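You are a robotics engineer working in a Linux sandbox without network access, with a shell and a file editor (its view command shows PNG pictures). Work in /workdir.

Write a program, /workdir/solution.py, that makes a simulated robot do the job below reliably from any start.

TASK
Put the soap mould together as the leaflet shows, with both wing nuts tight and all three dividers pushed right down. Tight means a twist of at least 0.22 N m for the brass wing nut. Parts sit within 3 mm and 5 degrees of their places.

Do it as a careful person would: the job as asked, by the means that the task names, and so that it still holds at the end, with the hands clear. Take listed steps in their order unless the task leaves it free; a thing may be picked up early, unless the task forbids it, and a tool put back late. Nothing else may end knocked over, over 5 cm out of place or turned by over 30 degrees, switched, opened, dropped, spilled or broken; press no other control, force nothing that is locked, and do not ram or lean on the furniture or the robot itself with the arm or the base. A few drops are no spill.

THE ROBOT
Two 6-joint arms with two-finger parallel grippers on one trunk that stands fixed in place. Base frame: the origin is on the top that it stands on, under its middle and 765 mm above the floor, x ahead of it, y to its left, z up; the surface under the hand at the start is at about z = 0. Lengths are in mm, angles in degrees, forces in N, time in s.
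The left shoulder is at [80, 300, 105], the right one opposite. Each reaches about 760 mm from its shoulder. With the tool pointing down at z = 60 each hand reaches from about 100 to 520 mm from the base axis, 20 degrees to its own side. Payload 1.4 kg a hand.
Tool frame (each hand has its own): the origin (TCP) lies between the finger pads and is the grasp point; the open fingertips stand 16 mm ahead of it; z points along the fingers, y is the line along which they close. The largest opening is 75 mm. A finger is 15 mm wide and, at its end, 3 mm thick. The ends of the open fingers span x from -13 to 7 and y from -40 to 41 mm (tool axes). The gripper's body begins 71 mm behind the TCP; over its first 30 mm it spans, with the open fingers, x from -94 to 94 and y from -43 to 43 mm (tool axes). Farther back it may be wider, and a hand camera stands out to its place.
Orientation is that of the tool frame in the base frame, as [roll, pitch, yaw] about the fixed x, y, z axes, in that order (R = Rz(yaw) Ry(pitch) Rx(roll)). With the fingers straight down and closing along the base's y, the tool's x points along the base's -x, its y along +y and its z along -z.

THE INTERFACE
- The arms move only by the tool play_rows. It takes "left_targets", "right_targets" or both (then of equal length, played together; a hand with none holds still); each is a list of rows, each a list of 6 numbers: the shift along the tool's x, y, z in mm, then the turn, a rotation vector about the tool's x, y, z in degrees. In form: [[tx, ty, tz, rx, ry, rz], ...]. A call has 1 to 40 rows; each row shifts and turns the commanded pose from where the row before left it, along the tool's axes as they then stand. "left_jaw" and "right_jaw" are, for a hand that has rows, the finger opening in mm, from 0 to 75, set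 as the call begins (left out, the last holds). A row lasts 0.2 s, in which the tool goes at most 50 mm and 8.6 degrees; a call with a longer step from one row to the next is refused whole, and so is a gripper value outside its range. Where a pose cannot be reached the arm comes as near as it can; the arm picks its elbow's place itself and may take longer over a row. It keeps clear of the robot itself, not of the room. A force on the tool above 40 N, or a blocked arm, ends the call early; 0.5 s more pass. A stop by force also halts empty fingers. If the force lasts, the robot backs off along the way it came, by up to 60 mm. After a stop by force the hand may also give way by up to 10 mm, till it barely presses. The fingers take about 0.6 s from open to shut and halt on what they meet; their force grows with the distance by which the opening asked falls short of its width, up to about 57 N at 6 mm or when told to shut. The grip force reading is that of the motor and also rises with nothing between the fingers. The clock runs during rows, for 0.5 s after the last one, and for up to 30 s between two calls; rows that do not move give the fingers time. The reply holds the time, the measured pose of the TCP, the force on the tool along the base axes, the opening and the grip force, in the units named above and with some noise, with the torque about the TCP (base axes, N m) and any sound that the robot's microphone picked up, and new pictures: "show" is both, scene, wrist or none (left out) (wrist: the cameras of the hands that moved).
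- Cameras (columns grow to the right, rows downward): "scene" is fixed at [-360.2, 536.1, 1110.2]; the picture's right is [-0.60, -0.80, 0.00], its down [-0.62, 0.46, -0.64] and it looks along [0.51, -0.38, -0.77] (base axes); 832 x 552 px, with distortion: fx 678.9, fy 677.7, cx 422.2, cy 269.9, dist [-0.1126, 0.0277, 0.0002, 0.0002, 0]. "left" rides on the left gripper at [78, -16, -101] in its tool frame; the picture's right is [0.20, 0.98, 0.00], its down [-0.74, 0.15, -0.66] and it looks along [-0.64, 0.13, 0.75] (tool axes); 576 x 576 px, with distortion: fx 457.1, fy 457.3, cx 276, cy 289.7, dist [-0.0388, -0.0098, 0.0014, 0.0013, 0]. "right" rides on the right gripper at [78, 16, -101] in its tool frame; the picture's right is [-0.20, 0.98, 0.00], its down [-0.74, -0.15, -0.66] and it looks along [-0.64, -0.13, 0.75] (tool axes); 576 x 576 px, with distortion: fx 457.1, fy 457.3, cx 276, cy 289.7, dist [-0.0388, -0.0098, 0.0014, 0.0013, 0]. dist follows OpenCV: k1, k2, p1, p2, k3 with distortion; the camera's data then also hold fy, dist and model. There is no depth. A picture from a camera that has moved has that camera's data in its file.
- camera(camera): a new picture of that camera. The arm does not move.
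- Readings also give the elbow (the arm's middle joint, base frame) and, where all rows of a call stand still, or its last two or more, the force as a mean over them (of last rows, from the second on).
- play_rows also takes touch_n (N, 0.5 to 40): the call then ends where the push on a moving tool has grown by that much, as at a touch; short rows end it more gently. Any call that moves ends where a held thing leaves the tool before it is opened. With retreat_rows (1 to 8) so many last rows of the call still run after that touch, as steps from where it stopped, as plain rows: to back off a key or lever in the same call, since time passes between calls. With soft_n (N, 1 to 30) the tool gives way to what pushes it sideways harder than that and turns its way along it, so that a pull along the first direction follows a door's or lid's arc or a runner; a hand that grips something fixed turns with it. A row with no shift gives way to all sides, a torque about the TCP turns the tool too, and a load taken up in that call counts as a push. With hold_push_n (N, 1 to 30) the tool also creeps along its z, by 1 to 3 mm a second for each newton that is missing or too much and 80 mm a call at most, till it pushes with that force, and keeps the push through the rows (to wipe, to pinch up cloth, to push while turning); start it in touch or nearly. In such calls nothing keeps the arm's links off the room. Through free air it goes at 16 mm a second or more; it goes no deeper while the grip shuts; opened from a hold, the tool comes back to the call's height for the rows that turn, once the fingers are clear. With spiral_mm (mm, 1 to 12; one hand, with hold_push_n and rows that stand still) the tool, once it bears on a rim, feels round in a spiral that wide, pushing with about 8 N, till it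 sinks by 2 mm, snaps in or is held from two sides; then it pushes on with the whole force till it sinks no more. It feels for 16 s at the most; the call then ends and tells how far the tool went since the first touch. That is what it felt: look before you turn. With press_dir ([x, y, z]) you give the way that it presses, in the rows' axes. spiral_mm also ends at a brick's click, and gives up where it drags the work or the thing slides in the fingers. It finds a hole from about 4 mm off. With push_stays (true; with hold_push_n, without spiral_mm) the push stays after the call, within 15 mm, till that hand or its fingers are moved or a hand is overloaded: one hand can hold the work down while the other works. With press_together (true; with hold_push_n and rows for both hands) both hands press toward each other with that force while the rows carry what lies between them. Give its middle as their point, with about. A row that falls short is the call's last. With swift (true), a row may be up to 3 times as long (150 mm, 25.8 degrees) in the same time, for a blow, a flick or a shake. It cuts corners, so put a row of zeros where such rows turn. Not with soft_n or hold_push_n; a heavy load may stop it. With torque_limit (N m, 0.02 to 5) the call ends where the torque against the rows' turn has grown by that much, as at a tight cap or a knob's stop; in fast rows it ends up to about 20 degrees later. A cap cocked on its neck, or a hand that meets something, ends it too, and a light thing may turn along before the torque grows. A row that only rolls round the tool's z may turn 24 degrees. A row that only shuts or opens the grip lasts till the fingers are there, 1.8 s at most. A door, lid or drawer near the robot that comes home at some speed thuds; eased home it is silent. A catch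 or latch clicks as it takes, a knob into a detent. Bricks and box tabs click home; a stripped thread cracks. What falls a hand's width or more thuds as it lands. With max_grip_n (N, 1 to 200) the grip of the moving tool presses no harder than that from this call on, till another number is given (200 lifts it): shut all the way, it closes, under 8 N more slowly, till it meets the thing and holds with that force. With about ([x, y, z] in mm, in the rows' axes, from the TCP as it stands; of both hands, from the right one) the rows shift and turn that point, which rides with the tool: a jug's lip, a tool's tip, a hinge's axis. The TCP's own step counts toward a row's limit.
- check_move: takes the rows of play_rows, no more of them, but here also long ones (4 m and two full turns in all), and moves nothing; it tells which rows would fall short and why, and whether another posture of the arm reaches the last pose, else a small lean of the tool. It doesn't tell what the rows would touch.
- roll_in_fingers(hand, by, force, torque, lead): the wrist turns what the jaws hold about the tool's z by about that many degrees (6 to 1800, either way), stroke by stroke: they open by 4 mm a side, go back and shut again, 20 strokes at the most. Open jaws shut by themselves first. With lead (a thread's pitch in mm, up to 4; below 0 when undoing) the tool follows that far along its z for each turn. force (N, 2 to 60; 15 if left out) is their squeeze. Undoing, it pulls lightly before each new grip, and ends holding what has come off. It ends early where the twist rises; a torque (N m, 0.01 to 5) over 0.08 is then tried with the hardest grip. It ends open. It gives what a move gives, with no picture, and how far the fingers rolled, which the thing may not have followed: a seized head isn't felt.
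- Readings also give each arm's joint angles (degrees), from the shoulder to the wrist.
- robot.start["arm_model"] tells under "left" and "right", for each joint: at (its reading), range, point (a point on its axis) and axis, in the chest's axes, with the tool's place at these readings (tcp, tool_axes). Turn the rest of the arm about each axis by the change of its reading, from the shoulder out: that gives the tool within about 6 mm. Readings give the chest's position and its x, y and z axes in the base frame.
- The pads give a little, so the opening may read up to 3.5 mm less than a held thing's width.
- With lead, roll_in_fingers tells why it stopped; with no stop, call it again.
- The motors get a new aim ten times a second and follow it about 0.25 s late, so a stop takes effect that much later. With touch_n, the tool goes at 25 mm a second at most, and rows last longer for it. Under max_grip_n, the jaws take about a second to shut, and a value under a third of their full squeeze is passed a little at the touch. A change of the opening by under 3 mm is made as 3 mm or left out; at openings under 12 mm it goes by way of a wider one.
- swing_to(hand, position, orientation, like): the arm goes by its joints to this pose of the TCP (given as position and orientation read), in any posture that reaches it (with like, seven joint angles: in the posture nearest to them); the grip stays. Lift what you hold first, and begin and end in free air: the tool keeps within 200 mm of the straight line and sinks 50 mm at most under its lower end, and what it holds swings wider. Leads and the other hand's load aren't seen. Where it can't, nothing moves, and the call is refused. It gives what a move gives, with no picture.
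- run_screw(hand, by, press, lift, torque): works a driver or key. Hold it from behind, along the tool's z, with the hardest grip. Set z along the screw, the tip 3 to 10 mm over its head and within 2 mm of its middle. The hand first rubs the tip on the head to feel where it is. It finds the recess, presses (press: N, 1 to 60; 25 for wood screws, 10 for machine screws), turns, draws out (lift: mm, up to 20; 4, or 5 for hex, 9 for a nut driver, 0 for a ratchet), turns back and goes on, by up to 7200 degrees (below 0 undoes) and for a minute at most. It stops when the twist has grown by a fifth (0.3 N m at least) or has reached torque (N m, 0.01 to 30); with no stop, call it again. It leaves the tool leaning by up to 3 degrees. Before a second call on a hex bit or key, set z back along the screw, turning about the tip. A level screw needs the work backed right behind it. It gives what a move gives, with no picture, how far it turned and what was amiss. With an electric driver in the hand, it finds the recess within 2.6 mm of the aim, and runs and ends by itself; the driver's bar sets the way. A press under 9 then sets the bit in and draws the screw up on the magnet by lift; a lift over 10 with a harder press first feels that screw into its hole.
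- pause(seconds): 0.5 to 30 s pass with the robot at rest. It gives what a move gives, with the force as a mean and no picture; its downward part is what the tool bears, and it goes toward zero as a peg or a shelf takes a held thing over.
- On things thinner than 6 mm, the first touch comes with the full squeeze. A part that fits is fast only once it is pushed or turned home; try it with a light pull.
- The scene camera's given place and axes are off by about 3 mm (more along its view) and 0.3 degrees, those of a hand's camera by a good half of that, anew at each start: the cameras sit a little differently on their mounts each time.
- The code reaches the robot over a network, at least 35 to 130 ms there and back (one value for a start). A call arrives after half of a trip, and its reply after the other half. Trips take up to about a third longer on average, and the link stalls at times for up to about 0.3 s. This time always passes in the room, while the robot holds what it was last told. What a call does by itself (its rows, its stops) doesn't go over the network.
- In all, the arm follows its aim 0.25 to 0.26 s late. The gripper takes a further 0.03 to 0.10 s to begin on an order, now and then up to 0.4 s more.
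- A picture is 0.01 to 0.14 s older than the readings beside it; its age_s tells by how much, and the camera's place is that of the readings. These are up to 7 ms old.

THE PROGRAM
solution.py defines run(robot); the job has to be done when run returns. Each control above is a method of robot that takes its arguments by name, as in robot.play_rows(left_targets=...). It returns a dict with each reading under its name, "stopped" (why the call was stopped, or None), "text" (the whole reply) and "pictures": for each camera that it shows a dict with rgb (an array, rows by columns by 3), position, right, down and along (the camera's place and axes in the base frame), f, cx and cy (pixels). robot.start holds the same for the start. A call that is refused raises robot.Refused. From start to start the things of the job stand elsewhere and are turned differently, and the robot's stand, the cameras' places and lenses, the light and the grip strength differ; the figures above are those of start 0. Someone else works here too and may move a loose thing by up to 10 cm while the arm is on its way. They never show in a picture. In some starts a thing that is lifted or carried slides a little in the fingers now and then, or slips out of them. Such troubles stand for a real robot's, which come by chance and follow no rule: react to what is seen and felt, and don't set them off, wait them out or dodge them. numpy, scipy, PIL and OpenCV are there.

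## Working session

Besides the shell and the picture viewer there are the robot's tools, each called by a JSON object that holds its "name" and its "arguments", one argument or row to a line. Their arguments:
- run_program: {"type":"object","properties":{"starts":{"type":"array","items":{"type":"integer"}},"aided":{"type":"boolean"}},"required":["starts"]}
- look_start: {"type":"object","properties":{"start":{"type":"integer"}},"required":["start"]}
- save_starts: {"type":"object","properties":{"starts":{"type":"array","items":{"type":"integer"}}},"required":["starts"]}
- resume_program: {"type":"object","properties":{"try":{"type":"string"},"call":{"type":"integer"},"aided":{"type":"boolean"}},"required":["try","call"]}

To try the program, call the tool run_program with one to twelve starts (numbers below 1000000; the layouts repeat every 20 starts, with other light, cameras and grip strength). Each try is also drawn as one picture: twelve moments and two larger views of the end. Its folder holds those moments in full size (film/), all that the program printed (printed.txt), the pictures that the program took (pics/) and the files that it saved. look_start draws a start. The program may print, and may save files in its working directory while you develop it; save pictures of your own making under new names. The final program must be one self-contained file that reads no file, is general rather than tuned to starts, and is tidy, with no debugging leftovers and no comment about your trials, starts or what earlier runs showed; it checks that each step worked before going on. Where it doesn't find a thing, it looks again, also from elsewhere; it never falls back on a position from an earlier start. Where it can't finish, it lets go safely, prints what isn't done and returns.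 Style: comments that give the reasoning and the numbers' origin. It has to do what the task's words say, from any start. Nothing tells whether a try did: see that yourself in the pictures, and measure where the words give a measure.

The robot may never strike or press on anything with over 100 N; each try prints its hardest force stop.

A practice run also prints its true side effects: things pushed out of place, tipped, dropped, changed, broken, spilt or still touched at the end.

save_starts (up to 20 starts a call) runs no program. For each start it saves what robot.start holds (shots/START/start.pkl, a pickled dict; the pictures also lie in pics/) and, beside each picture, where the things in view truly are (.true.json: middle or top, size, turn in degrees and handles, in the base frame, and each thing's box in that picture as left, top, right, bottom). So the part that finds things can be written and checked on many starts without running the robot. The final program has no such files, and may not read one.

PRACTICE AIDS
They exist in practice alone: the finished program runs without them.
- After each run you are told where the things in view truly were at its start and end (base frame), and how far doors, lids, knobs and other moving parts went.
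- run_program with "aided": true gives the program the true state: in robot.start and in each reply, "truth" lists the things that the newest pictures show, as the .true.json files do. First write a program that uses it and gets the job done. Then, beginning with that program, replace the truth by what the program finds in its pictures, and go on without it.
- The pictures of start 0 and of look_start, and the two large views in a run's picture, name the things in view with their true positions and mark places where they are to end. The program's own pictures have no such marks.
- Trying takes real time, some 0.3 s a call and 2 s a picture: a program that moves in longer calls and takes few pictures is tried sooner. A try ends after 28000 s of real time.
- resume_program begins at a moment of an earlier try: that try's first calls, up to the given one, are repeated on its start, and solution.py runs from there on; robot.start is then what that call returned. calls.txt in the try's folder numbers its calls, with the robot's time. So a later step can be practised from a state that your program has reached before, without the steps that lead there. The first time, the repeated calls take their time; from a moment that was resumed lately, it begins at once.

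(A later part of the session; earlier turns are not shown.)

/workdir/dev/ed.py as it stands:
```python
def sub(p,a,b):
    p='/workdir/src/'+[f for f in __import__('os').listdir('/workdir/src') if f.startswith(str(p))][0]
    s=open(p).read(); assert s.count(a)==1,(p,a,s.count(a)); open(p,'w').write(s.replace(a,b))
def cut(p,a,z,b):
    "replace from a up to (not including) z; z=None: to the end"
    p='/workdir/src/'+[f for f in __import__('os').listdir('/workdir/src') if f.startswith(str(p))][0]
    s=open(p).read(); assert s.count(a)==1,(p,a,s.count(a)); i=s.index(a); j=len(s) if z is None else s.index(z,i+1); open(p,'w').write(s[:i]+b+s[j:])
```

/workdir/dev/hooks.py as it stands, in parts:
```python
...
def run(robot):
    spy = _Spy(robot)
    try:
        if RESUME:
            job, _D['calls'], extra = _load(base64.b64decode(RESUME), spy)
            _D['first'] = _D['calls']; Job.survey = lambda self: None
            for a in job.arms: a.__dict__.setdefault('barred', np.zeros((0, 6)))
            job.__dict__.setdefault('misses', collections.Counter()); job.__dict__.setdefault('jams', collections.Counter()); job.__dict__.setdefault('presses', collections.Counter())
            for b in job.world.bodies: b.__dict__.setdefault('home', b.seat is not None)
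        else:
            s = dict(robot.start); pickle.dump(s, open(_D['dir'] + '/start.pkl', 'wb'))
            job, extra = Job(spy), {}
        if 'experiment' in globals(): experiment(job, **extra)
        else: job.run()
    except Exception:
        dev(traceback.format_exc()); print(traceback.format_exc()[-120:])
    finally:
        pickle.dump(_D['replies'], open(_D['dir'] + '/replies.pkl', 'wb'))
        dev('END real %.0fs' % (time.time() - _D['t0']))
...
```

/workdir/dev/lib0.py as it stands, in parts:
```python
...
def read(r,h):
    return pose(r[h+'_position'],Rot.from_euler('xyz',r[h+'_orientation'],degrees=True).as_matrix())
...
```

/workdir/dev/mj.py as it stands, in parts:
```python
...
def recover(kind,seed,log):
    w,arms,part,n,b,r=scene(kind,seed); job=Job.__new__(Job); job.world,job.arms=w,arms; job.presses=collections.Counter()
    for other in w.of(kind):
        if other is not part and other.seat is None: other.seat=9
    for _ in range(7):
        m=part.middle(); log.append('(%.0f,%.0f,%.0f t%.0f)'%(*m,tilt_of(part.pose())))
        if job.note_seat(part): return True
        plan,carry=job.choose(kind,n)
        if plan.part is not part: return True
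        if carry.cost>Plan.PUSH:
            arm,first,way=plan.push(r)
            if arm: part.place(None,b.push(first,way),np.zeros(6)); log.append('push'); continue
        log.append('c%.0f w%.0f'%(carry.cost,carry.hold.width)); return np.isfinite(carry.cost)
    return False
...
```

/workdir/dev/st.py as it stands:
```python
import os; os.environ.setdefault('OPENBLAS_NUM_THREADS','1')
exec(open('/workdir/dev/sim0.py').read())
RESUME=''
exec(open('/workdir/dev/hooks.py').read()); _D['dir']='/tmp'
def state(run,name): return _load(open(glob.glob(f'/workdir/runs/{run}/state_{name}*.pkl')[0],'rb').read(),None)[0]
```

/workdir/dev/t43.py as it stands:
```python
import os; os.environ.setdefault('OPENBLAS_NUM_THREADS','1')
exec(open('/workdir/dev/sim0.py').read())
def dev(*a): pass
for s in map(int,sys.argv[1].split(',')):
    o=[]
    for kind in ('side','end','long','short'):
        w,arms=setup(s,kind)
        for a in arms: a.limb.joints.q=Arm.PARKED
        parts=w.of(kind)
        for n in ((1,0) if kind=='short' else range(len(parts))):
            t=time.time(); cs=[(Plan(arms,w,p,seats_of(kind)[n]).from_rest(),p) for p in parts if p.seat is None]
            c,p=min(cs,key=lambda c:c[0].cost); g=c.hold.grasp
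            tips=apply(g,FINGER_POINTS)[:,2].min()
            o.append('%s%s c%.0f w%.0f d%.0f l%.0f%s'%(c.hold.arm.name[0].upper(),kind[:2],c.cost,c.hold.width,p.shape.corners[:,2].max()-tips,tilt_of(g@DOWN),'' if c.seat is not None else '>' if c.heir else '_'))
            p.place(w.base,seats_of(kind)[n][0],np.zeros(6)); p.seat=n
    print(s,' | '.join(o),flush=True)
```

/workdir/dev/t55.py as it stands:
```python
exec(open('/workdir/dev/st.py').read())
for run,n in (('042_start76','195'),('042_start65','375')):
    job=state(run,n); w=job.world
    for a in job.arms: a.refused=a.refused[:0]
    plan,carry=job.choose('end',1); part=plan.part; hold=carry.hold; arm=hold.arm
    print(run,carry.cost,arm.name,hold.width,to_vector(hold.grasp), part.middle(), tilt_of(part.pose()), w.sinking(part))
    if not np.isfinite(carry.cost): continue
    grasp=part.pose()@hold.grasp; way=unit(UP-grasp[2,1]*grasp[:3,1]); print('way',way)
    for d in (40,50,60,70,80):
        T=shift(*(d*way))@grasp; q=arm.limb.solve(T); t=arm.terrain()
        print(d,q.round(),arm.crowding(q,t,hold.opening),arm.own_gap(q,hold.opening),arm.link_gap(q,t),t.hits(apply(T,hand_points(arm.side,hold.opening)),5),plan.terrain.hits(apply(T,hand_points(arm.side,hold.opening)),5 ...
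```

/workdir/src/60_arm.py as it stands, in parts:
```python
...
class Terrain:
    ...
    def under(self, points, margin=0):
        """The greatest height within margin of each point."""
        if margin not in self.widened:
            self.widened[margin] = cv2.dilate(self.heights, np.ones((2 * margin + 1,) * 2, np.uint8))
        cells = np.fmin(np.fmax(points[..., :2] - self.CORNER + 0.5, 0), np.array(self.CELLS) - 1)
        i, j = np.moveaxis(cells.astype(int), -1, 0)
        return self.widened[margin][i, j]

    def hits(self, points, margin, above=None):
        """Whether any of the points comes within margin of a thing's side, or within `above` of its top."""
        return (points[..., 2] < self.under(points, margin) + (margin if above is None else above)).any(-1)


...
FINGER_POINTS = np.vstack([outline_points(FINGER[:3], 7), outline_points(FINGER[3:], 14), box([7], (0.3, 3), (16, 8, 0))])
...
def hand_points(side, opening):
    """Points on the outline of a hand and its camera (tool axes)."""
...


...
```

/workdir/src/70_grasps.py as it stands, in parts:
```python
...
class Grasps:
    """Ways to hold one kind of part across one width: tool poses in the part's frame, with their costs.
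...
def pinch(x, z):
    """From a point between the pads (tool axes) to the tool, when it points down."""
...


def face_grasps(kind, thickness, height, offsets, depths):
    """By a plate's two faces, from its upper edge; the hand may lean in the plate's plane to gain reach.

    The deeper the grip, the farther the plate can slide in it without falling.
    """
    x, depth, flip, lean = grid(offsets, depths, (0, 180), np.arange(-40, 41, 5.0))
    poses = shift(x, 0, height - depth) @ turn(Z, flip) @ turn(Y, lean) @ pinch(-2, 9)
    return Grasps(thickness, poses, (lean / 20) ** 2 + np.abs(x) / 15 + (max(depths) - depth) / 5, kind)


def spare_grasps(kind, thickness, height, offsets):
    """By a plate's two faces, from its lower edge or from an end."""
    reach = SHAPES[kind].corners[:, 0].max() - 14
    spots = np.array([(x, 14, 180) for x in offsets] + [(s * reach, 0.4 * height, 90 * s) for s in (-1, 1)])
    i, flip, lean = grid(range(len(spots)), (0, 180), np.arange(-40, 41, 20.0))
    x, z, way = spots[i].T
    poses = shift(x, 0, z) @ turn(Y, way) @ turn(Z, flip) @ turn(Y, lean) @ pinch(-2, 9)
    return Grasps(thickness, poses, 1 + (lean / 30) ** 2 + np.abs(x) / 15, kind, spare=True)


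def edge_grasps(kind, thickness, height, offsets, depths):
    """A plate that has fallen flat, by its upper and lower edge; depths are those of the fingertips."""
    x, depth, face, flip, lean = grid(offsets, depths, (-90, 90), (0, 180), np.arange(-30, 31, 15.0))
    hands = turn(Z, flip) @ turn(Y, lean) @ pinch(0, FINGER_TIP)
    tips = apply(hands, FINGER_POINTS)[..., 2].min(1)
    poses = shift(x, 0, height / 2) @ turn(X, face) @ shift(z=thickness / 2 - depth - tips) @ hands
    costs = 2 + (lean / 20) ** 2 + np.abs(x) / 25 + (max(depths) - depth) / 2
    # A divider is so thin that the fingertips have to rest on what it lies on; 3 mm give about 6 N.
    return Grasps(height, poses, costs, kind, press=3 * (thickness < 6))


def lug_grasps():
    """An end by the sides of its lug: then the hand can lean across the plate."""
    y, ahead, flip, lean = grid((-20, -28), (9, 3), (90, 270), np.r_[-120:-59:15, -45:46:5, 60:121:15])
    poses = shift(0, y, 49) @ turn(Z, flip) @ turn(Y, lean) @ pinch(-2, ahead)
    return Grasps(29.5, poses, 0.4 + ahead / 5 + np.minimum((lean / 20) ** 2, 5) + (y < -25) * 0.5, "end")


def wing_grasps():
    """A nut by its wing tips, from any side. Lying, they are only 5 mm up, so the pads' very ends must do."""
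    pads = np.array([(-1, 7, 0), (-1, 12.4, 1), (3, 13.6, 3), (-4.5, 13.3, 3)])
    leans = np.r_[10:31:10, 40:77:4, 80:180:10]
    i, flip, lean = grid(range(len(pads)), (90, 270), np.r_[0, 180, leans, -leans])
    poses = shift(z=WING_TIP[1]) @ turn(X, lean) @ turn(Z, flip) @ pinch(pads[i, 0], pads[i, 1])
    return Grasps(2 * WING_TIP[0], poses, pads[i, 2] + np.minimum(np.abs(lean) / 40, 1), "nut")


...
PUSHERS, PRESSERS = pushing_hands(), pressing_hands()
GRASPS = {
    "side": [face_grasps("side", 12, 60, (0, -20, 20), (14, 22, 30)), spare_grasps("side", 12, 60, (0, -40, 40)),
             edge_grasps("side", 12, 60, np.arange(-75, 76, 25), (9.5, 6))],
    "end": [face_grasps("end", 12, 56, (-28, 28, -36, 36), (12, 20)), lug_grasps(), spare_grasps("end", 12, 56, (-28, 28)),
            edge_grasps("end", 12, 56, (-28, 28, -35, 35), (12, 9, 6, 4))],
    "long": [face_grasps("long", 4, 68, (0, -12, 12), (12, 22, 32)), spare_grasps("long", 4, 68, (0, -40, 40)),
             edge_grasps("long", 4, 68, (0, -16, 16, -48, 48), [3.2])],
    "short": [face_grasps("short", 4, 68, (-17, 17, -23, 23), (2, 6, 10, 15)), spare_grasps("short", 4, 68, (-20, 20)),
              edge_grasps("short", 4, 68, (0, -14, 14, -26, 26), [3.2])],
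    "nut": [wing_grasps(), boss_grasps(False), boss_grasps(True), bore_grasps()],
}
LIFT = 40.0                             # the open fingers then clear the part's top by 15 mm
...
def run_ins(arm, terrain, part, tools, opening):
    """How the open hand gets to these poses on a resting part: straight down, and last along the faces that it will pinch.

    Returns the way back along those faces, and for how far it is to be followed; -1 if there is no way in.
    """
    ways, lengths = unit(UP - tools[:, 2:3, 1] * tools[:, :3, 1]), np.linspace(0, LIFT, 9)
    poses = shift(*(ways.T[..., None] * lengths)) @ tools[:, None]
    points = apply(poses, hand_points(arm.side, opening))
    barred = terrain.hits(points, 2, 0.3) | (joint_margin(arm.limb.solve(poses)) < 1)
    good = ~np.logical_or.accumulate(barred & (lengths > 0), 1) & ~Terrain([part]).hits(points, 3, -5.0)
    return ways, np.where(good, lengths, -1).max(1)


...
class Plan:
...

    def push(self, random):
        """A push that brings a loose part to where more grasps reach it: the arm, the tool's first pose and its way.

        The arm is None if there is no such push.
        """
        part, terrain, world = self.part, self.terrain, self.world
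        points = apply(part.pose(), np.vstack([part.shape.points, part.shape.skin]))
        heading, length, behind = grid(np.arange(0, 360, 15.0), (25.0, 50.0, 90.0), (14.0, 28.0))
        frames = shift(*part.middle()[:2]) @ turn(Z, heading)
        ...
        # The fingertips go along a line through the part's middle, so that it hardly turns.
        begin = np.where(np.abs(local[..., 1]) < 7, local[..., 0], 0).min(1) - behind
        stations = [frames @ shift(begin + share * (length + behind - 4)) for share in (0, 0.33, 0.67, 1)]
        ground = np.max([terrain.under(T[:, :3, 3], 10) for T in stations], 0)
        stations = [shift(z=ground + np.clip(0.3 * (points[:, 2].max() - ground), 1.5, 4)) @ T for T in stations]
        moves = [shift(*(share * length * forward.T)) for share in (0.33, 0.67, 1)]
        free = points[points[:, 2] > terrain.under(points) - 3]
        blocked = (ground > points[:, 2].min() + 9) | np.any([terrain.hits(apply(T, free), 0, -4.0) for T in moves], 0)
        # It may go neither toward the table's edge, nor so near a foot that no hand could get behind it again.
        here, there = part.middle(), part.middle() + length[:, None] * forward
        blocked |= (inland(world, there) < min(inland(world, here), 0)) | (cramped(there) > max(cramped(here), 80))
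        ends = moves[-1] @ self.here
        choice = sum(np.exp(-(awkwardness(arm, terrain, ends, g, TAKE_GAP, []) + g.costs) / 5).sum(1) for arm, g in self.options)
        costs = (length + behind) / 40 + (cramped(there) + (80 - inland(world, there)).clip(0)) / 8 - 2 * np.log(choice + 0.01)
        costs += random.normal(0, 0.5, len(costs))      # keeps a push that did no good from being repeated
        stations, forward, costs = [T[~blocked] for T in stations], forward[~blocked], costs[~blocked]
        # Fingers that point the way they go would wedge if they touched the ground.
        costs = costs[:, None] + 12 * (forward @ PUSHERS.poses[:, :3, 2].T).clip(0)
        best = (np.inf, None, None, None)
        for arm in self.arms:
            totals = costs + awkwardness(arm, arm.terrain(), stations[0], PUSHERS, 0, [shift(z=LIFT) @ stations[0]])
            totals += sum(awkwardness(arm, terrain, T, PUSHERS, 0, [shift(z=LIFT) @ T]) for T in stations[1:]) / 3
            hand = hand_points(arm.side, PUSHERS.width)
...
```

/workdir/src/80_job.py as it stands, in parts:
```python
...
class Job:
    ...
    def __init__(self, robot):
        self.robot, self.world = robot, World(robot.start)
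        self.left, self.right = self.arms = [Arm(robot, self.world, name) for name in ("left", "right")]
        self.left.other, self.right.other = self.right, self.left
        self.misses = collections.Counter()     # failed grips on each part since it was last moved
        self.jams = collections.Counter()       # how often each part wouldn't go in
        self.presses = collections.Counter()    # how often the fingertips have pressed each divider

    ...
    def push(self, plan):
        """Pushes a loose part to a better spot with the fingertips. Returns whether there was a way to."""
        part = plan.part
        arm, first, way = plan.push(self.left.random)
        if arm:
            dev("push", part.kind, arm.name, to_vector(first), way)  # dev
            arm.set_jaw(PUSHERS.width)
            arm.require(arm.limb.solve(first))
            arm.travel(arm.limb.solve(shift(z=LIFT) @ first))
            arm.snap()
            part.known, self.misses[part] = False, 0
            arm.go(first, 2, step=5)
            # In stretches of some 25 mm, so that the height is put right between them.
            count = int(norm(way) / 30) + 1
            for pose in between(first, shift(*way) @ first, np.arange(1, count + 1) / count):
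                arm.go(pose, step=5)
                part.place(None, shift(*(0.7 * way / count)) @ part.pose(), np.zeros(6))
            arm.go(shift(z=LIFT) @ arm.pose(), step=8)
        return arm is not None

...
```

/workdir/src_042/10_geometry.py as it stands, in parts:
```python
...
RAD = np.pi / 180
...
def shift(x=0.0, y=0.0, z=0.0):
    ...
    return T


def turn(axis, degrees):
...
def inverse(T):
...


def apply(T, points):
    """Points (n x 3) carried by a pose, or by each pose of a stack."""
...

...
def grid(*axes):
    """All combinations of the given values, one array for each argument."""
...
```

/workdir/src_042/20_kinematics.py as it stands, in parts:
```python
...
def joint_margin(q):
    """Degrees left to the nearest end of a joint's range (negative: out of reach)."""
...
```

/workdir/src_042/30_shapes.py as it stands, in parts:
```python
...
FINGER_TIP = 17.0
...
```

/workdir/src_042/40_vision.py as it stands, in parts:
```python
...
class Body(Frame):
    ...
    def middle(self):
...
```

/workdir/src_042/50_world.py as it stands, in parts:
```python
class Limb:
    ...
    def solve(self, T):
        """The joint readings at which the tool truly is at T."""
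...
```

View /workdir/v/a.png

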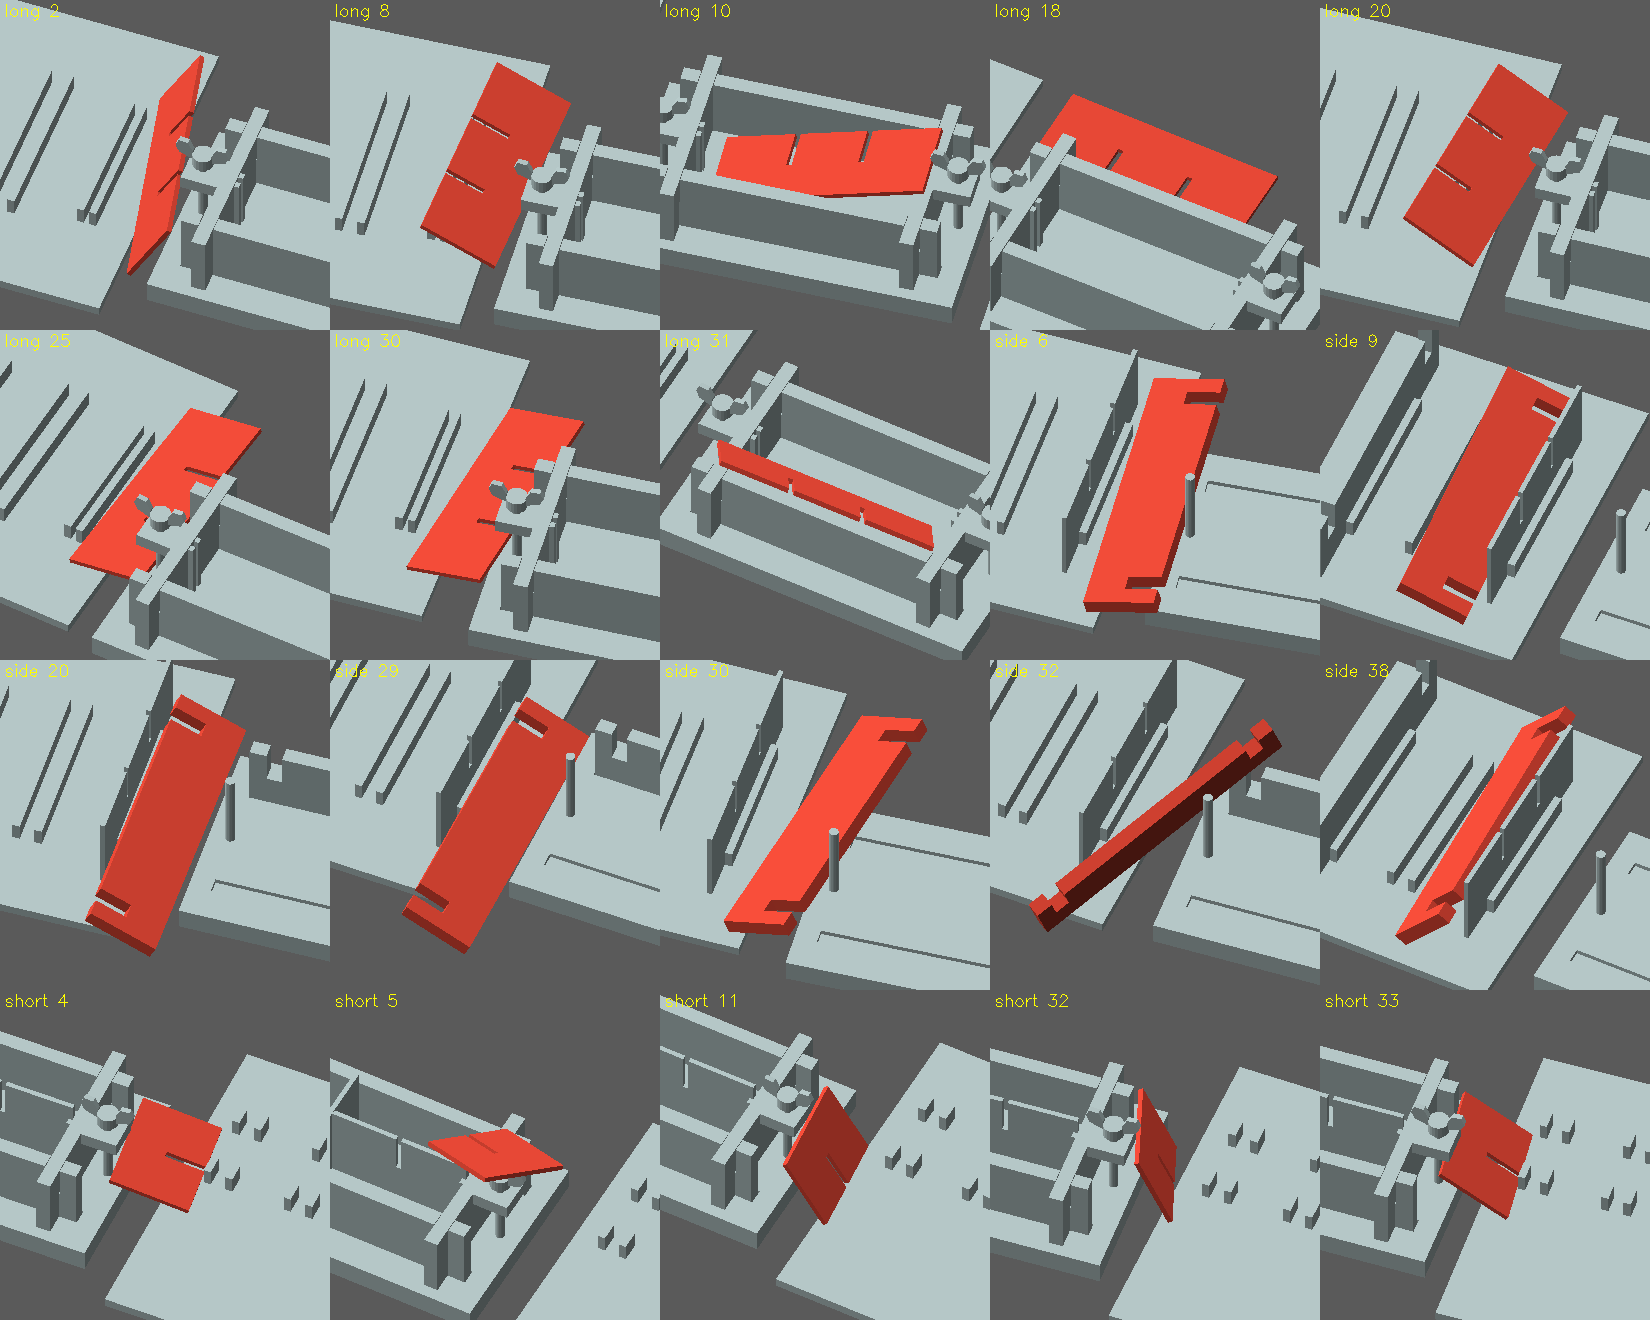

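```bash
cd /workdir && cp -r src src_043 && python3 - <<'E'
exec(open('dev/ed.py').read())
cut(70,'def edge_grasps','def wing_grasps','''def edge_grasps(kind, thickness, height, offsets, depths):
    """A plate that has fallen flat, by its upper and lower edge; depths are those of the fingertips.

    If it lies aslant, the hand may be askew to it by 12 degrees: both edges then still meet the pads.
    """
    x, depth, face, flip, lean, skew = grid(offsets, depths, (-90, 90), (0, 180), np.arange(-30, 31, 15.0), (0, -12, 12))
    hands = turn(Z, flip) @ turn(Y, lean) @ pinch(0, FINGER_TIP)
    tips = apply(hands, FINGER_POINTS)[..., 2].min(1) + height / 2 * np.abs(skew) * RAD
    poses = shift(x, 0, height / 2) @ turn(X, face + skew) @ shift(z=thickness / 2 - depth - tips) @ hands
    costs = 2 + (lean / 20) ** 2 + np.abs(x) / 25 + (max(depths) - depth) / 2 + np.abs(skew) / 4
    # A divider is so thin that the fingertips have to rest on what it lies on; 3 mm give about 6 N.
    return Grasps(height, poses, costs, kind, press=3 * (thickness < 6))


def lug_grasps():
    """An end by the sides of its lug, the deeper the better: then the hand can lean across the plate."""
    y, ahead, flip, lean = grid((-20, -26, -32), (9, 3, -3, -9), (90, 270), np.r_[-120:-59:15, -45:46:5, 60:121:15])
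    poses = shift(0, y, 49) @ turn(Z, flip) @ turn(Y, lean) @ pinch(-2, ahead)
    return Grasps(29.5, poses, (ahead + 4) / 4 + np.minimum((lean / 20) ** 2, 5) - (y + 20) / 16, "end")


''')
cut(70,'GRASPS = {','    "nut": [wing_grasps()','''GRASPS = {
    "side": [face_grasps("side", 12, 60, (0, 20, 70, 113), (14, 22, 30)), spare_grasps("side", 12, 60, (0, 40, 100)),
             edge_grasps("side", 12, 60, (0, 28, 56, 84, 113), (9.5, 6))],
    "end": [face_grasps("end", 12, 56, (28, 36, 66), (12, 20)), lug_grasps(), spare_grasps("end", 12, 56, (28, 66)),
            edge_grasps("end", 12, 56, (28, 35, 67), (12, 9, 6, 4))],
    "long": [face_grasps("long", 4, 68, (0, 12, 50, 82), (12, 22, 32)), spare_grasps("long", 4, 68, (0, 40, 80)),
             edge_grasps("long", 4, 68, (0, 16, 48, 66, 84), [3.2])],
    "short": [face_grasps("short", 4, 68, (17, 23, 37), (2, 6, 10, 15)), spare_grasps("short", 4, 68, (20, 37)),
              edge_grasps("short", 4, 68, (0, 14, 26, 37), [3.2])],
''')
sub(70,'def face_grasps','''def mirrored(offsets):
    return np.unique(np.outer(offsets, (-1, 1)))


def face_grasps''')
sub(70,'grid(offsets, depths, (0, 180)','grid(mirrored(offsets), depths, (0, 180)')
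sub(70,'grid(offsets, depths, (-90, 90)','grid(mirrored(offsets), depths, (-90, 90)')
sub(70,'for x in offsets]','for x in mirrored(offsets)]')
E
cat > dev/mjall.sh <<'E'
cd /workdir
(python3 dev/mj.py side "range(0,50)" > /tmp/mj_side.txt; python3 dev/mj.py long "range(0,40)" > /tmp/mj_long.txt) & python3 dev/mj.py short "range(0,50)" > /tmp/mj_short.txt; wait; grep -hE "FAIL|TOTAL" /tmp/mj_{side,long,short}.txt | cut -c1-140
E
bash dev/mjall.sh; python3 dev/t55.py | cut -c1-200; time python3 dev/t43.py 0,1,7,10,13
```

```text
6 FAIL (263,244,22 t75) cinf w12
29 FAIL (228,279,17 t67) cinf w12
TOTAL side 48 50 105s
8 FAIL (339,229,18 t68) cinf w4
18 FAIL (444,115,2 t90) push (444,115,2 t90) push (444,115,2 t90) push (444,115,2 t90) push (444,115,2 t90) push (444,115,2 t90) push (444,1
32 FAIL (361,222,18 t77) cinf w4
TOTAL long 37 40 40s
4 FAIL (333,-131,18 t78) cinf w4
11 FAIL (290,-86,38 t31) cinf w4
32 FAIL (343,-87,37 t25) cinf w4
33 FAIL (288,-24,29 t54) cinf w4
TOTAL short 46 50 66s
042_start76 16.139099624442665 right 12 [ 33.22   0.    44.79   0.   175.     0.  ] [ 397.89 -210.55   20.41] 60.157424785337426 1.6111206204563118
way [-0.13 -0.85  0.51]
40 [-12.  46.  77.  80.  33. -21.] 2 25.7119132922395 70.08690165725157 True False
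50 [-13.  47.  75.  83.  33. -23.] 2 23.414120124859323 73.46824127110727 True True
60 [-14.  47.  74.  86.  34. -25.] 2 21.070411610595073 76.92489356090712 True True
70 [-16.  47.  72.  89.  34. -27.] 2 18.681855253212106 80.45760150314386 True True
80 [-17.  48.  70.  91.  35. -28.] 2 16.248209501642265 84.06631284899669 True True
042_start65 20.256678894744695 right 12 [ 61.04   0.    43.77   0.   160.     0.  ] [236.47 100.71  19.24] 32.34103748687202 2.145821922555797
way [ 0.52 -0.12  0.84]
40 [ 53.  nan  nan  nan  51. -10.] 0 nan nan False False
50 [ 52.  nan  nan  nan  51. -10.] 0 nan nan False False
60 [ 52.  nan  nan  nan  51. -11.] 0 nan nan False False
70 [ 51.  nan  nan  nan  51. -12.] 0 nan nan False False
80 [ 51.  nan  nan  nan  51. -12.] 0 nan nan False False
0 Lsi c0 w12 d39 l5 | Lsi c0 w12 d38 l0 | Ren c1 w30 d34 l20 | Ren c0 w30 d34 l20 | Llo c0 w4 d41 l5 | Rsh c4 w4 d25 l20 | Rsh c2 w4 d24 l15
1 Lsi c0 w12 d39 l5 | Lsi c0 w12 d38 l0 | Ren c1 w30 d34 l20 | Ren c7 w30 d33 l35 | Llo c0 w4 d41 l5 | Rsh c6 w4 d26 l30 | Rsh c3 w4 d25 l20
7 Lsi c0 w12 d38 l0 | Lsi c0 w12 d38 l0 | Ren c1 w30 d34 l20 | Ren c10 w30 d33 l0_ | Llo c0 w4 d41 l5 | Rsh c7 w4 d26 l35 | Rsh c3 w4 d24 l10
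10 Lsi c0 w12 d38 l0 | Lsi c0 w12 d38 l0 | Ren c1 w30 d34 l20 | Ren c10 w30 d33 l35 | Llo c0 w4 d41 l5 | Rsh c6 w4 d26 l30 | Rsh c4 w4 d25 l20
13 Lsi c0 w12 d38 l0 | Lsi c0 w12 d38 l0 | Len c-1 w30 d34 l10 | Ren c13 w30 d34 l20_ | Llo c0 w4 d40 l0 | Rsh c30 w4 d26 l40> | Rsh c8 w4 d24 l15
real	0m40.463s
user	0m38.240s
sys	0m1.594s
```

```bash
cd /workdir && python3 - <<'E'
exec(open('dev/ed.py').read())
sub(70,'''    poses = shift(*(ways.T[..., None] * lengths)) @ tools[:, None]
    points = apply(poses, hand_points(arm.side, opening))
    barred = terrain.hits(points, 2, 0.3) | (joint_margin(arm.limb.solve(poses)) < 1)
''','''    x, y, z = ways.T[..., None] * lengths
    poses = np.array([shift(x, y, height) @ tools[:, None] for height in (z, LIFT)])
    points = apply(poses[0], hand_points(arm.side, opening))
    barred = terrain.hits(points, 2, 0.3) | (joint_margin(arm.limb.solve(poses)) < 1).any(0)
''')
cut(70,'    def push(self, random):','        # It may go neither','''    def push(self, random, aside, high):
        """A push that brings a loose part to where more grasps reach it: the arm, the tool's first pose and its way.

        The fingertips pass `aside` of its middle (1: at its rim), along the ground or `high` up, which topples it.
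        The arm is None if there is no such push.
        """
        part, terrain, world = self.part, self.terrain, self.world
        points = apply(self.here, np.vstack([part.shape.points, part.shape.skin]))
        heading, length, behind = grid(np.arange(0, 360, 15.0), (25.0, 50.0, 90.0), (14.0, 28.0))
        frames = shift(*part.middle()[:2]) @ turn(Z, heading)
        frames = frames @ shift(y=aside * np.abs(apply(inverse(frames), points)[..., 1]).max(1))
        local, forward = apply(inverse(frames), points), frames[:, :3, 0]
        heights = np.where(np.abs(local[..., 1]) < 7, local[..., 2], -1)
        top = heights.max(1)
        begin = np.where(heights > high * (top[:, None] - 10) - 1, local[..., 0], 200).min(1) - behind
        stations = [frames @ shift(begin + share * (length + behind - 4)) for share in (0, 0.33, 0.67, 1)]
        ground = np.max([terrain.under(T[:, :3, 3], 10) for T in stations], 0)
        level = np.maximum(ground + np.clip(0.3 * (top - ground), 1.5, 4), high * (top - 10))
        stations = [shift(z=level) @ T for T in stations]
        moves = [shift(*(share * length * forward.T) / (1 + 4 * high)) for share in (0.33, 0.67, 1)]
        free = points[points[:, 2] > terrain.under(points) - 3]
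        blocked = (level > top - 1.5) | np.any([terrain.hits(apply(T, free), 0, -4.0 - 12 * high) for T in moves], 0)
''')
sub(80,'''        arm, first, way = plan.push(self.left.random)
''','''        # Through its middle it hardly turns, so that comes first; but whatever was tried last goes to the back.
        for _ in self.manners[part]:
            arm, first, way = plan.push(self.left.random, *self.manners[part][0])
''')
E
git diff --no-index --stat src_043 src | tail -3; sed -n 1,62p src/20_kinematics.py
```

```text
# ----------------------------------------------------------------------------
# Kinematics. Link lengths and ranges are those of robot.start["arm_model"],
# squared up so that joints 2 to 4 are parallel and axes 5 and 6 meet, which
# gives the joint angles in closed form. side is +1 (left) or -1 (right).
# ----------------------------------------------------------------------------

LOWER = np.array([-148.0, -88, 2, -88, 2, -118])
UPPER = np.array([173.0, 118, 175, 88, 178, 118])
SHOULDER = (20.0, 0.0, 105.0)
UPPER_ARM = 264.0
FOREARM = (-60.2, 0.0, 245.2)
WRIST = 74.5
HAND = shift(44.1, 0, 166)
DOWN = turn(Y, 180)             # fingers straight down, closing along y


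def foot(side):
    return shift(60, 300 * side, 0)


def chain(side, q):
    """The frames behind each of the six joints, and last the tool's."""
    q = np.moveaxis(np.asarray(q, float), -1, 0)
    steps = [foot(side) @ turn(Z, -side * q[0]),
             shift(*SHOULDER) @ turn(Y, q[1]),
             shift(z=UPPER_ARM) @ turn(Y, q[2]),
             shift(*FOREARM) @ turn(Y, q[3]),
             shift(z=WRIST) @ turn(X, -side * (q[4] - 90)),
             turn(Z, -side * q[5]),
             HAND]
    return list(itertools.accumulate(steps, np.matmul))


def joint_motions(side, frames):
    """6 x 6: how the hand moves, in the outer axes, for a degree of each joint."""
    axes = ((Z, -side), (Y, 1), (Y, 1), (Y, 1), (X, -side), (Z, -side))
    return np.array([sign * adjoint(F)[:, 3 + k] for F, (k, sign) in zip(frames, axes)]).T


def solve_joints(side, T):
    """Joint angles (elbow up) for tool poses; NaN where the arm is too short."""
    W = inverse(foot(side)) @ T @ inverse(HAND)
    heading = np.degrees(np.arctan2(W[..., 1, 3], W[..., 0, 3]))
    W = inverse(shift(*SHOULDER)) @ turn(Z, -heading) @ W
    pitch = np.degrees(np.arctan2(W[..., 0, 2], W[..., 2, 2])) % 360
    sway = np.degrees(np.arcsin(np.clip(-W[..., 1, 2], -1, 1)))
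    roll = np.degrees(np.arctan2(W[..., 1, 0], W[..., 1, 1]))
    x = W[..., 0, 3] - WRIST * np.sin(pitch * RAD)
    z = W[..., 2, 3] - WRIST * np.cos(pitch * RAD)
    a, b = UPPER_ARM, norm(FOREARM)
    cosine = (x * x + z * z - a * a - b * b) / (2 * a * b)
    bend = np.arccos(np.where(np.abs(cosine) < 1, cosine, np.nan))
    q2 = np.degrees(np.arctan2(x, z) - np.arctan2(b * np.sin(bend), a + b * np.cos(bend)))
    q3 = np.degrees(bend - np.arctan2(FOREARM[0], FOREARM[2]))
    return np.stack([-side * heading, q2, q3, pitch - q2 - q3, 90 - side * sway, -side * roll], -1)


def joint_margin(q):
    """Degrees left to the nearest end of a joint's range (negative: out of reach)."""
    return np.nan_to_num(np.minimum(q - LOWER, UPPER - q).min(-1), nan=-180.0)
bash: git: command not found
```

```bash
cd /workdir && python3 - <<'E'
exec(open('dev/ed.py').read())
sub(80,'''        # Through its middle it hardly turns, so that comes first; but whatever was tried last goes to the back.
        for _ in self.manners[part]:
            arm, first, way = plan.push(self.left.random, *self.manners[part][0])
''','''        arm, first, way = plan.push(self.left.random, self.pushes[part])
        self.pushes[part] += 1
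''')
sub(80,'''        self.jams = collections''','''        self.pushes = collections.Counter()     # how often each part had to be pushed
        self.jams = collections''')
cut(70,'    def push(self, random, aside, high):','        part, terrain, world = self.part','''    def push(self, random, earlier):
        """A push that brings a loose part to where more grasps reach it: the arm, the tool's first pose and its way.

        Pushed low and through its middle it hardly turns, so that comes first; after two `earlier` pushes,
        the other manners get their turn. The arm is None if there is no such push.
        """
        manners = collections.deque((aside, high) for high in (False, True) for aside in (0, -0.7, 0.7))
        manners.rotate(-max(earlier - 1, 0))
        pushes = (self.best_push(random, *manner) for manner in manners)
        return next((push for push in pushes if push[0]), (None, None, None))

    def best_push(self, random, aside, high):
        """The fingertips pass `aside` of the part's middle (1: at its rim), low or so `high` that it topples."""
''')
s=open('dev/mj.py').read().replace("plan.push(r)","plan.push(r,_)"); open('dev/mj.py','w').write(s)
s=open('dev/hooks.py').read().replace("job.__dict__.setdefault('misses'","job.__dict__.setdefault('pushes', collections.Counter()); job.__dict__.setdefault('misses'"); open('dev/hooks.py','w').write(s)
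E
bash dev/mjall.sh; grep -h push /tmp/mj_{side,long,short}.txt | cut -c1-170
```

```text
29 FAIL (228,279,17 t67) push (217,276,14 t87) push (186,278,14 t90) push (186,280,14 t90) push (184,280,14 t90) push (184,277,14 t90) push 
TOTAL side 49 50 153s
8 FAIL (339,229,18 t68) push (339,229,17 t68) push (340,228,17 t68) push (340,226,16 t67) push (358,225,15 t67) push (358,227,15 t66) push (
18 FAIL (444,115,2 t90) push (448,140,2 t90) push (448,141,2 t90) push (440,141,2 t90) push (439,142,2 t90) push (432,142,2 t90) push (432,1
32 FAIL (361,222,18 t77) push (357,237,10 t88) push (358,237,10 t87) push (358,237,10 t88) push (358,237,10 t87) push (359,237,10 t88) push 
TOTAL long 37 40 74s
4 FAIL (333,-131,18 t78) push (354,-130,19 t77) cinf w4
33 FAIL (288,-24,29 t54) cinf w4
43 FAIL (354,-378,8 t99) push (260,-381,7 t99) push (290,-383,7 t99) push (282,-382,7 t99) push (257,-383,7 t99) push (262,-384,7 t99) push 
TOTAL short 47 50 115s
6 ok (263,244,22 t75) push (255,252,21 t77) push (255,252,21 t77) push (254,252,21 t77) push (253,252,21 t77) push (258,253,21 t77) push (272,257,24 t90) c23 w60
29 FAIL (228,279,17 t67) push (217,276,14 t87) push (186,278,14 t90) push (186,280,14 t90) push (184,280,14 t90) push (184,277,14 t90) push (184,277,14 t90) push
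8 FAIL (339,229,18 t68) push (339,229,17 t68) push (340,228,17 t68) push (340,226,16 t67) push (358,225,15 t67) push (358,227,15 t66) push (358,227,16 t67) push
11 ok (372,319,21 t71) push (372,319,21 t71) push (372,321,22 t70) push (370,318,21 t72) push (382,315,20 t72) c29 w68
18 FAIL (444,115,2 t90) push (448,140,2 t90) push (448,141,2 t90) push (440,141,2 t90) push (439,142,2 t90) push (432,142,2 t90) push (432,143,2 t90) push
32 FAIL (361,222,18 t77) push (357,237,10 t88) push (358,237,10 t87) push (358,237,10 t88) push (358,237,10 t87) push (359,237,10 t88) push (359,237,10 t88) push
4 FAIL (333,-131,18 t78) push (354,-130,19 t77) cinf w4
9 ok (202,-202,10 t90) push (229,-199,10 t90) c22 w68
11 ok (290,-86,38 t31) push (257,-85,18 t78) push (167,-70,13 t89) c20 w68
17 ok (409,-348,18 t118) push (439,-368,15 t104) c21 w68
27 ok (264,-244,10 t90) push (244,-234,10 t90) c23 w68
32 ok (343,-87,37 t25) push (361,-83,36 t22) push (374,-77,30 t32) c39 w4
39 ok (308,-83,18 t77) push (400,-64,13 t85) c23 w68
43 FAIL (354,-378,8 t99) push (260,-381,7 t99) push (290,-383,7 t99) push (282,-382,7 t99) push (257,-383,7 t99) push (262,-384,7 t99) push (261,-385,7 t98) push
```

```bash
cd /workdir && python3 - <<'E'
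exec(open('dev/ed.py').read())
sub(70,'''        costs += random.normal(0, 0.5''','''        # Where one push isn't enough, it should at least lead away from higher things.
        costs += 10 * (terrain.under(apply(moves[-1], points), 30) > points[:, 2].min() + 10).mean(1)
        costs += random.normal(0, 0.5''')
E
bash dev/mjall.sh; grep -h push /tmp/mj_{side,long,short}.txt | grep -v FAIL| cut -c1-170; sed -n '/def best_push/,/^def lift_of/p' src/70_grasps.py
```

```text
29 FAIL (228,279,17 t67) push (217,276,14 t87) push (186,278,14 t90) push (186,280,14 t90) push (184,280,14 t90) push (184,277,14 t90) push 
TOTAL side 49 50 150s
8 FAIL (339,229,18 t68) push (339,229,17 t68) push (340,228,17 t68) push (340,226,16 t67) push (358,225,15 t67) push (358,227,15 t66) push (
18 FAIL (444,115,2 t90) push (448,140,2 t90) push (448,141,2 t90) push (440,141,2 t90) push (439,142,2 t90) push (432,142,2 t90) push (432,1
32 FAIL (361,222,18 t77) push (357,237,10 t88) push (358,237,10 t87) push (358,237,10 t88) push (358,237,10 t87) push (359,237,10 t88) push 
TOTAL long 37 40 83s
4 FAIL (333,-131,18 t78) push (354,-130,19 t77) cinf w4
33 FAIL (288,-24,29 t54) cinf w4
43 FAIL (354,-378,8 t99) push (260,-381,7 t99) push (290,-383,7 t99) push (282,-382,7 t99) push (257,-383,7 t99) push (262,-384,7 t99) push 
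TOTAL short 47 50 116s
6 ok (263,244,22 t75) push (255,252,21 t77) push (255,252,21 t77) push (254,252,21 t77) push (253,252,21 t77) push (290,259,22 t90) c23 w60
11 ok (372,319,21 t71) push (372,319,21 t71) push (373,327,23 t67) push (370,325,23 t68) push (340,330,23 t67) push (336,320,20 t72) push (335,323,22 t76) c21 w68
9 ok (202,-202,10 t90) push (189,-206,10 t90) push (209,-199,10 t90) c21 w68
11 ok (290,-86,38 t31) push (257,-85,18 t78) push (167,-70,13 t89) c20 w68
17 ok (409,-348,18 t118) push (439,-368,15 t104) c21 w68
27 ok (264,-244,10 t90) push (227,-246,10 t90) c37 w68
32 ok (343,-87,37 t25) push (361,-83,36 t22) push (374,-77,30 t32) c39 w4
39 ok (308,-83,18 t77) push (400,-64,13 t85) c23 w68
    def best_push(self, random, aside, high):
        """The fingertips pass `aside` of the part's middle (1: at its rim), low or so `high` that it topples."""
        part, terrain, world = self.part, self.terrain, self.world
        points = apply(self.here, np.vstack([part.shape.points, part.shape.skin]))
        heading, length, behind = grid(np.arange(0, 360, 15.0), (25.0, 50.0, 90.0), (14.0, 28.0))
        frames = shift(*part.middle()[:2]) @ turn(Z, heading)
        frames = frames @ shift(y=aside * np.abs(apply(inverse(frames), points)[..., 1]).max(1))
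        local, forward = apply(inverse(frames), points), frames[:, :3, 0]
        heights = np.where(np.abs(local[..., 1]) < 7, local[..., 2], -1)
        top = heights.max(1)
        begin = np.where(heights > high * (top[:, None] - 10) - 1, local[..., 0], 200).min(1) - behind
        stations = [frames @ shift(begin + share * (length + behind - 4)) for share in (0, 0.33, 0.67, 1)]
        ground = np.max([terrain.under(T[:, :3, 3], 10) for T in stations], 0)
        level = np.maximum(ground + np.clip(0.3 * (top - ground), 1.5, 4), high * (top - 10))
        stations = [shift(z=level) @ T for T in stations]
        moves = [shift(*(share * length * forward.T) / (1 + 4 * high)) for share in (0.33, 0.67, 1)]
        free = points[points[:, 2] > terrain.under(points) - 3]
        blocked = (level > top - 1.5) | np.any([terrain.hits(apply(T, free), 0, -4.0 - 12 * high) for T in moves], 0)
        # It may go neither toward the table's edge, nor so near a foot that no hand could get behind it again.
        here, there = part.middle(), part.middle() + length[:, None] * forward
        blocked |= (inland(world, there) < min(inland(world, here), 0)) | (cramped(there) > max(cramped(here), 80))
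        ends = moves[-1] @ self.here
        choice = sum(np.exp(-(awkwardness(arm, terrain, ends, g, TAKE_GAP, []) + g.costs) / 5).sum(1) for arm, g in self.options)
        costs = (length + behind) / 40 + (cramped(there) + (80 - inland(world, there)).clip(0)) / 8 - 2 * np.log(choice + 0.01)
        # Where one push isn't enough, it should at least lead away from higher things.
        costs += 10 * (terrain.under(apply(moves[-1], points), 30) > points[:, 2].min() + 10).mean(1)
        costs += random.normal(0, 0.5, len(costs))      # keeps a push that did no good from being repeated
        stations, forward, costs = [T[~blocked] for T in stations], forward[~blocked], costs[~blocked]
        # Fingers that point the way they go would wedge if they touched the ground.
        costs = costs[:, None] + 12 * (forward @ PUSHERS.poses[:, :3, 2].T).clip(0)
        best = (np.inf, None, None, None)
        for arm in self.arms:
            totals = costs + awkwardness(arm, arm.terrain(), stations[0], PUSHERS, 0, [shift(z=LIFT) @ stations[0]])
            totals += sum(awkwardness(arm, terrain, T, PUSHERS, 0, [shift(z=LIFT) @ T]) for T in stations[1:]) / 3
            hand = hand_points(arm.side, PUSHERS.width)
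            for i, j in zip(*np.unravel_index(np.argsort(totals, axis=None), totals.shape)):
                if totals[i, j] >= best[0]:
                    break
                first, way = stations[0][i] @ PUSHERS.poses[j], (stations[-1] - stations[0])[i, :3, 3]
                # A thin plate may stand between two stations, so the whole way is checked, every 3 mm or less.
                if not terrain.hits(apply(shift(*np.linspace(0, way, 40).T) @ first, hand), 4, 0.3).any():
                    best = totals[i, j], arm, first, way
        return best[1:]


def lift_of(world, part):
```

```bash
cd /workdir && python3 - <<'E'
exec(open('dev/ed.py').read())
cut(70,'        # Where one push isn','        costs += random.normal(0, 0.5','''        costs += (np.abs(fronts[0] - fronts[1]) / 2 - 4).clip(0, 10)     # the fingertips would slide along a slanting edge
''')
cut(70,'        heights = np.where(np.abs(local','        # It may go neither','''        top = np.where(np.abs(y) < 7, z, 0).max(1)
        fronts = [np.where((np.abs(y - s) < 3.5) & (z > high * top[:, None] - 10), x, 200).min(1) for s in (-3.5, 3.5)]
        stations = [frames @ shift(np.minimum(*fronts) - behind + share * (length + behind - 4)) for share in (0, 0.33, 0.67, 1)]
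        ground = np.max([terrain.under(T[:, :3, 3], 10) for T in stations], 0)
        level = np.maximum(ground + np.clip(0.3 * (top - ground), 1.5, 4), high * top - 10)
        stations = [shift(z=level) @ T for T in stations]
        moves = [shift(*(share * length * forward.T)) for share in (0.33, 0.67, 1)]
        # As a part topples, its lowest 25 mm stay more or less where they are.
        still = points[:, 2].min() + 25 if high else -1
        free = points[points[:, 2] > np.maximum(terrain.under(points) - 3, still)]
        blocked = (level > top - 1.5) | (level < still) | np.any([terrain.hits(apply(T, free), 0, -4.0) for T in moves], 0)
''')
sub(70,"        local, forward = apply(inverse(frames), points), frames[:, :3, 0]","        (x, y, z), forward = np.moveaxis(apply(inverse(frames), points), -1, 0), frames[:, :3, 0]")
E
bash dev/mjall.sh; grep -h push /tmp/mj_{side,long,short}.txt | grep -v FAIL| cut -c1-170
```

```text
6 FAIL (263,244,22 t75) push (255,252,21 t77) push (255,252,21 t77) push (254,252,21 t77) push (253,252,21 t77) push (257,250,22 t78) push (
29 FAIL (228,279,17 t67) cinf w12
TOTAL side 48 50 144s
18 FAIL (444,115,2 t90) push (448,140,2 t90) cinf w4
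32 FAIL (361,222,18 t77) cinf w4
TOTAL long 38 40 50s
4 FAIL (333,-131,18 t78) cinf w4
33 FAIL (288,-24,29 t54) cinf w4
TOTAL short 48 50 112s
8 ok (339,229,18 t68) push (339,229,17 t68) push (340,228,17 t68) push (340,226,16 t67) push (358,225,15 t67) push (359,226,16 t70) c27 w68
11 ok (372,319,21 t71) push (342,324,21 t71) push (288,335,21 t87) c20 w68
9 ok (202,-202,10 t90) push (229,-199,10 t90) c22 w68
11 ok (290,-86,38 t31) push (257,-85,18 t78) push (167,-70,13 t89) c20 w68
17 ok (409,-348,18 t118) push (439,-368,15 t104) c21 w68
27 ok (264,-244,10 t90) push (244,-234,10 t90) c23 w68
32 ok (343,-87,37 t25) push (361,-83,36 t22) push (374,-77,30 t32) c39 w4
39 ok (308,-83,18 t77) push (400,-64,13 t85) c23 w68
43 ok (354,-378,8 t99) push (260,-381,7 t99) push (290,-383,7 t99) push (282,-382,7 t99) push (257,-383,7 t99) push (232,-385,7 t99) push (261,-387,7 t98) c26 w68
```

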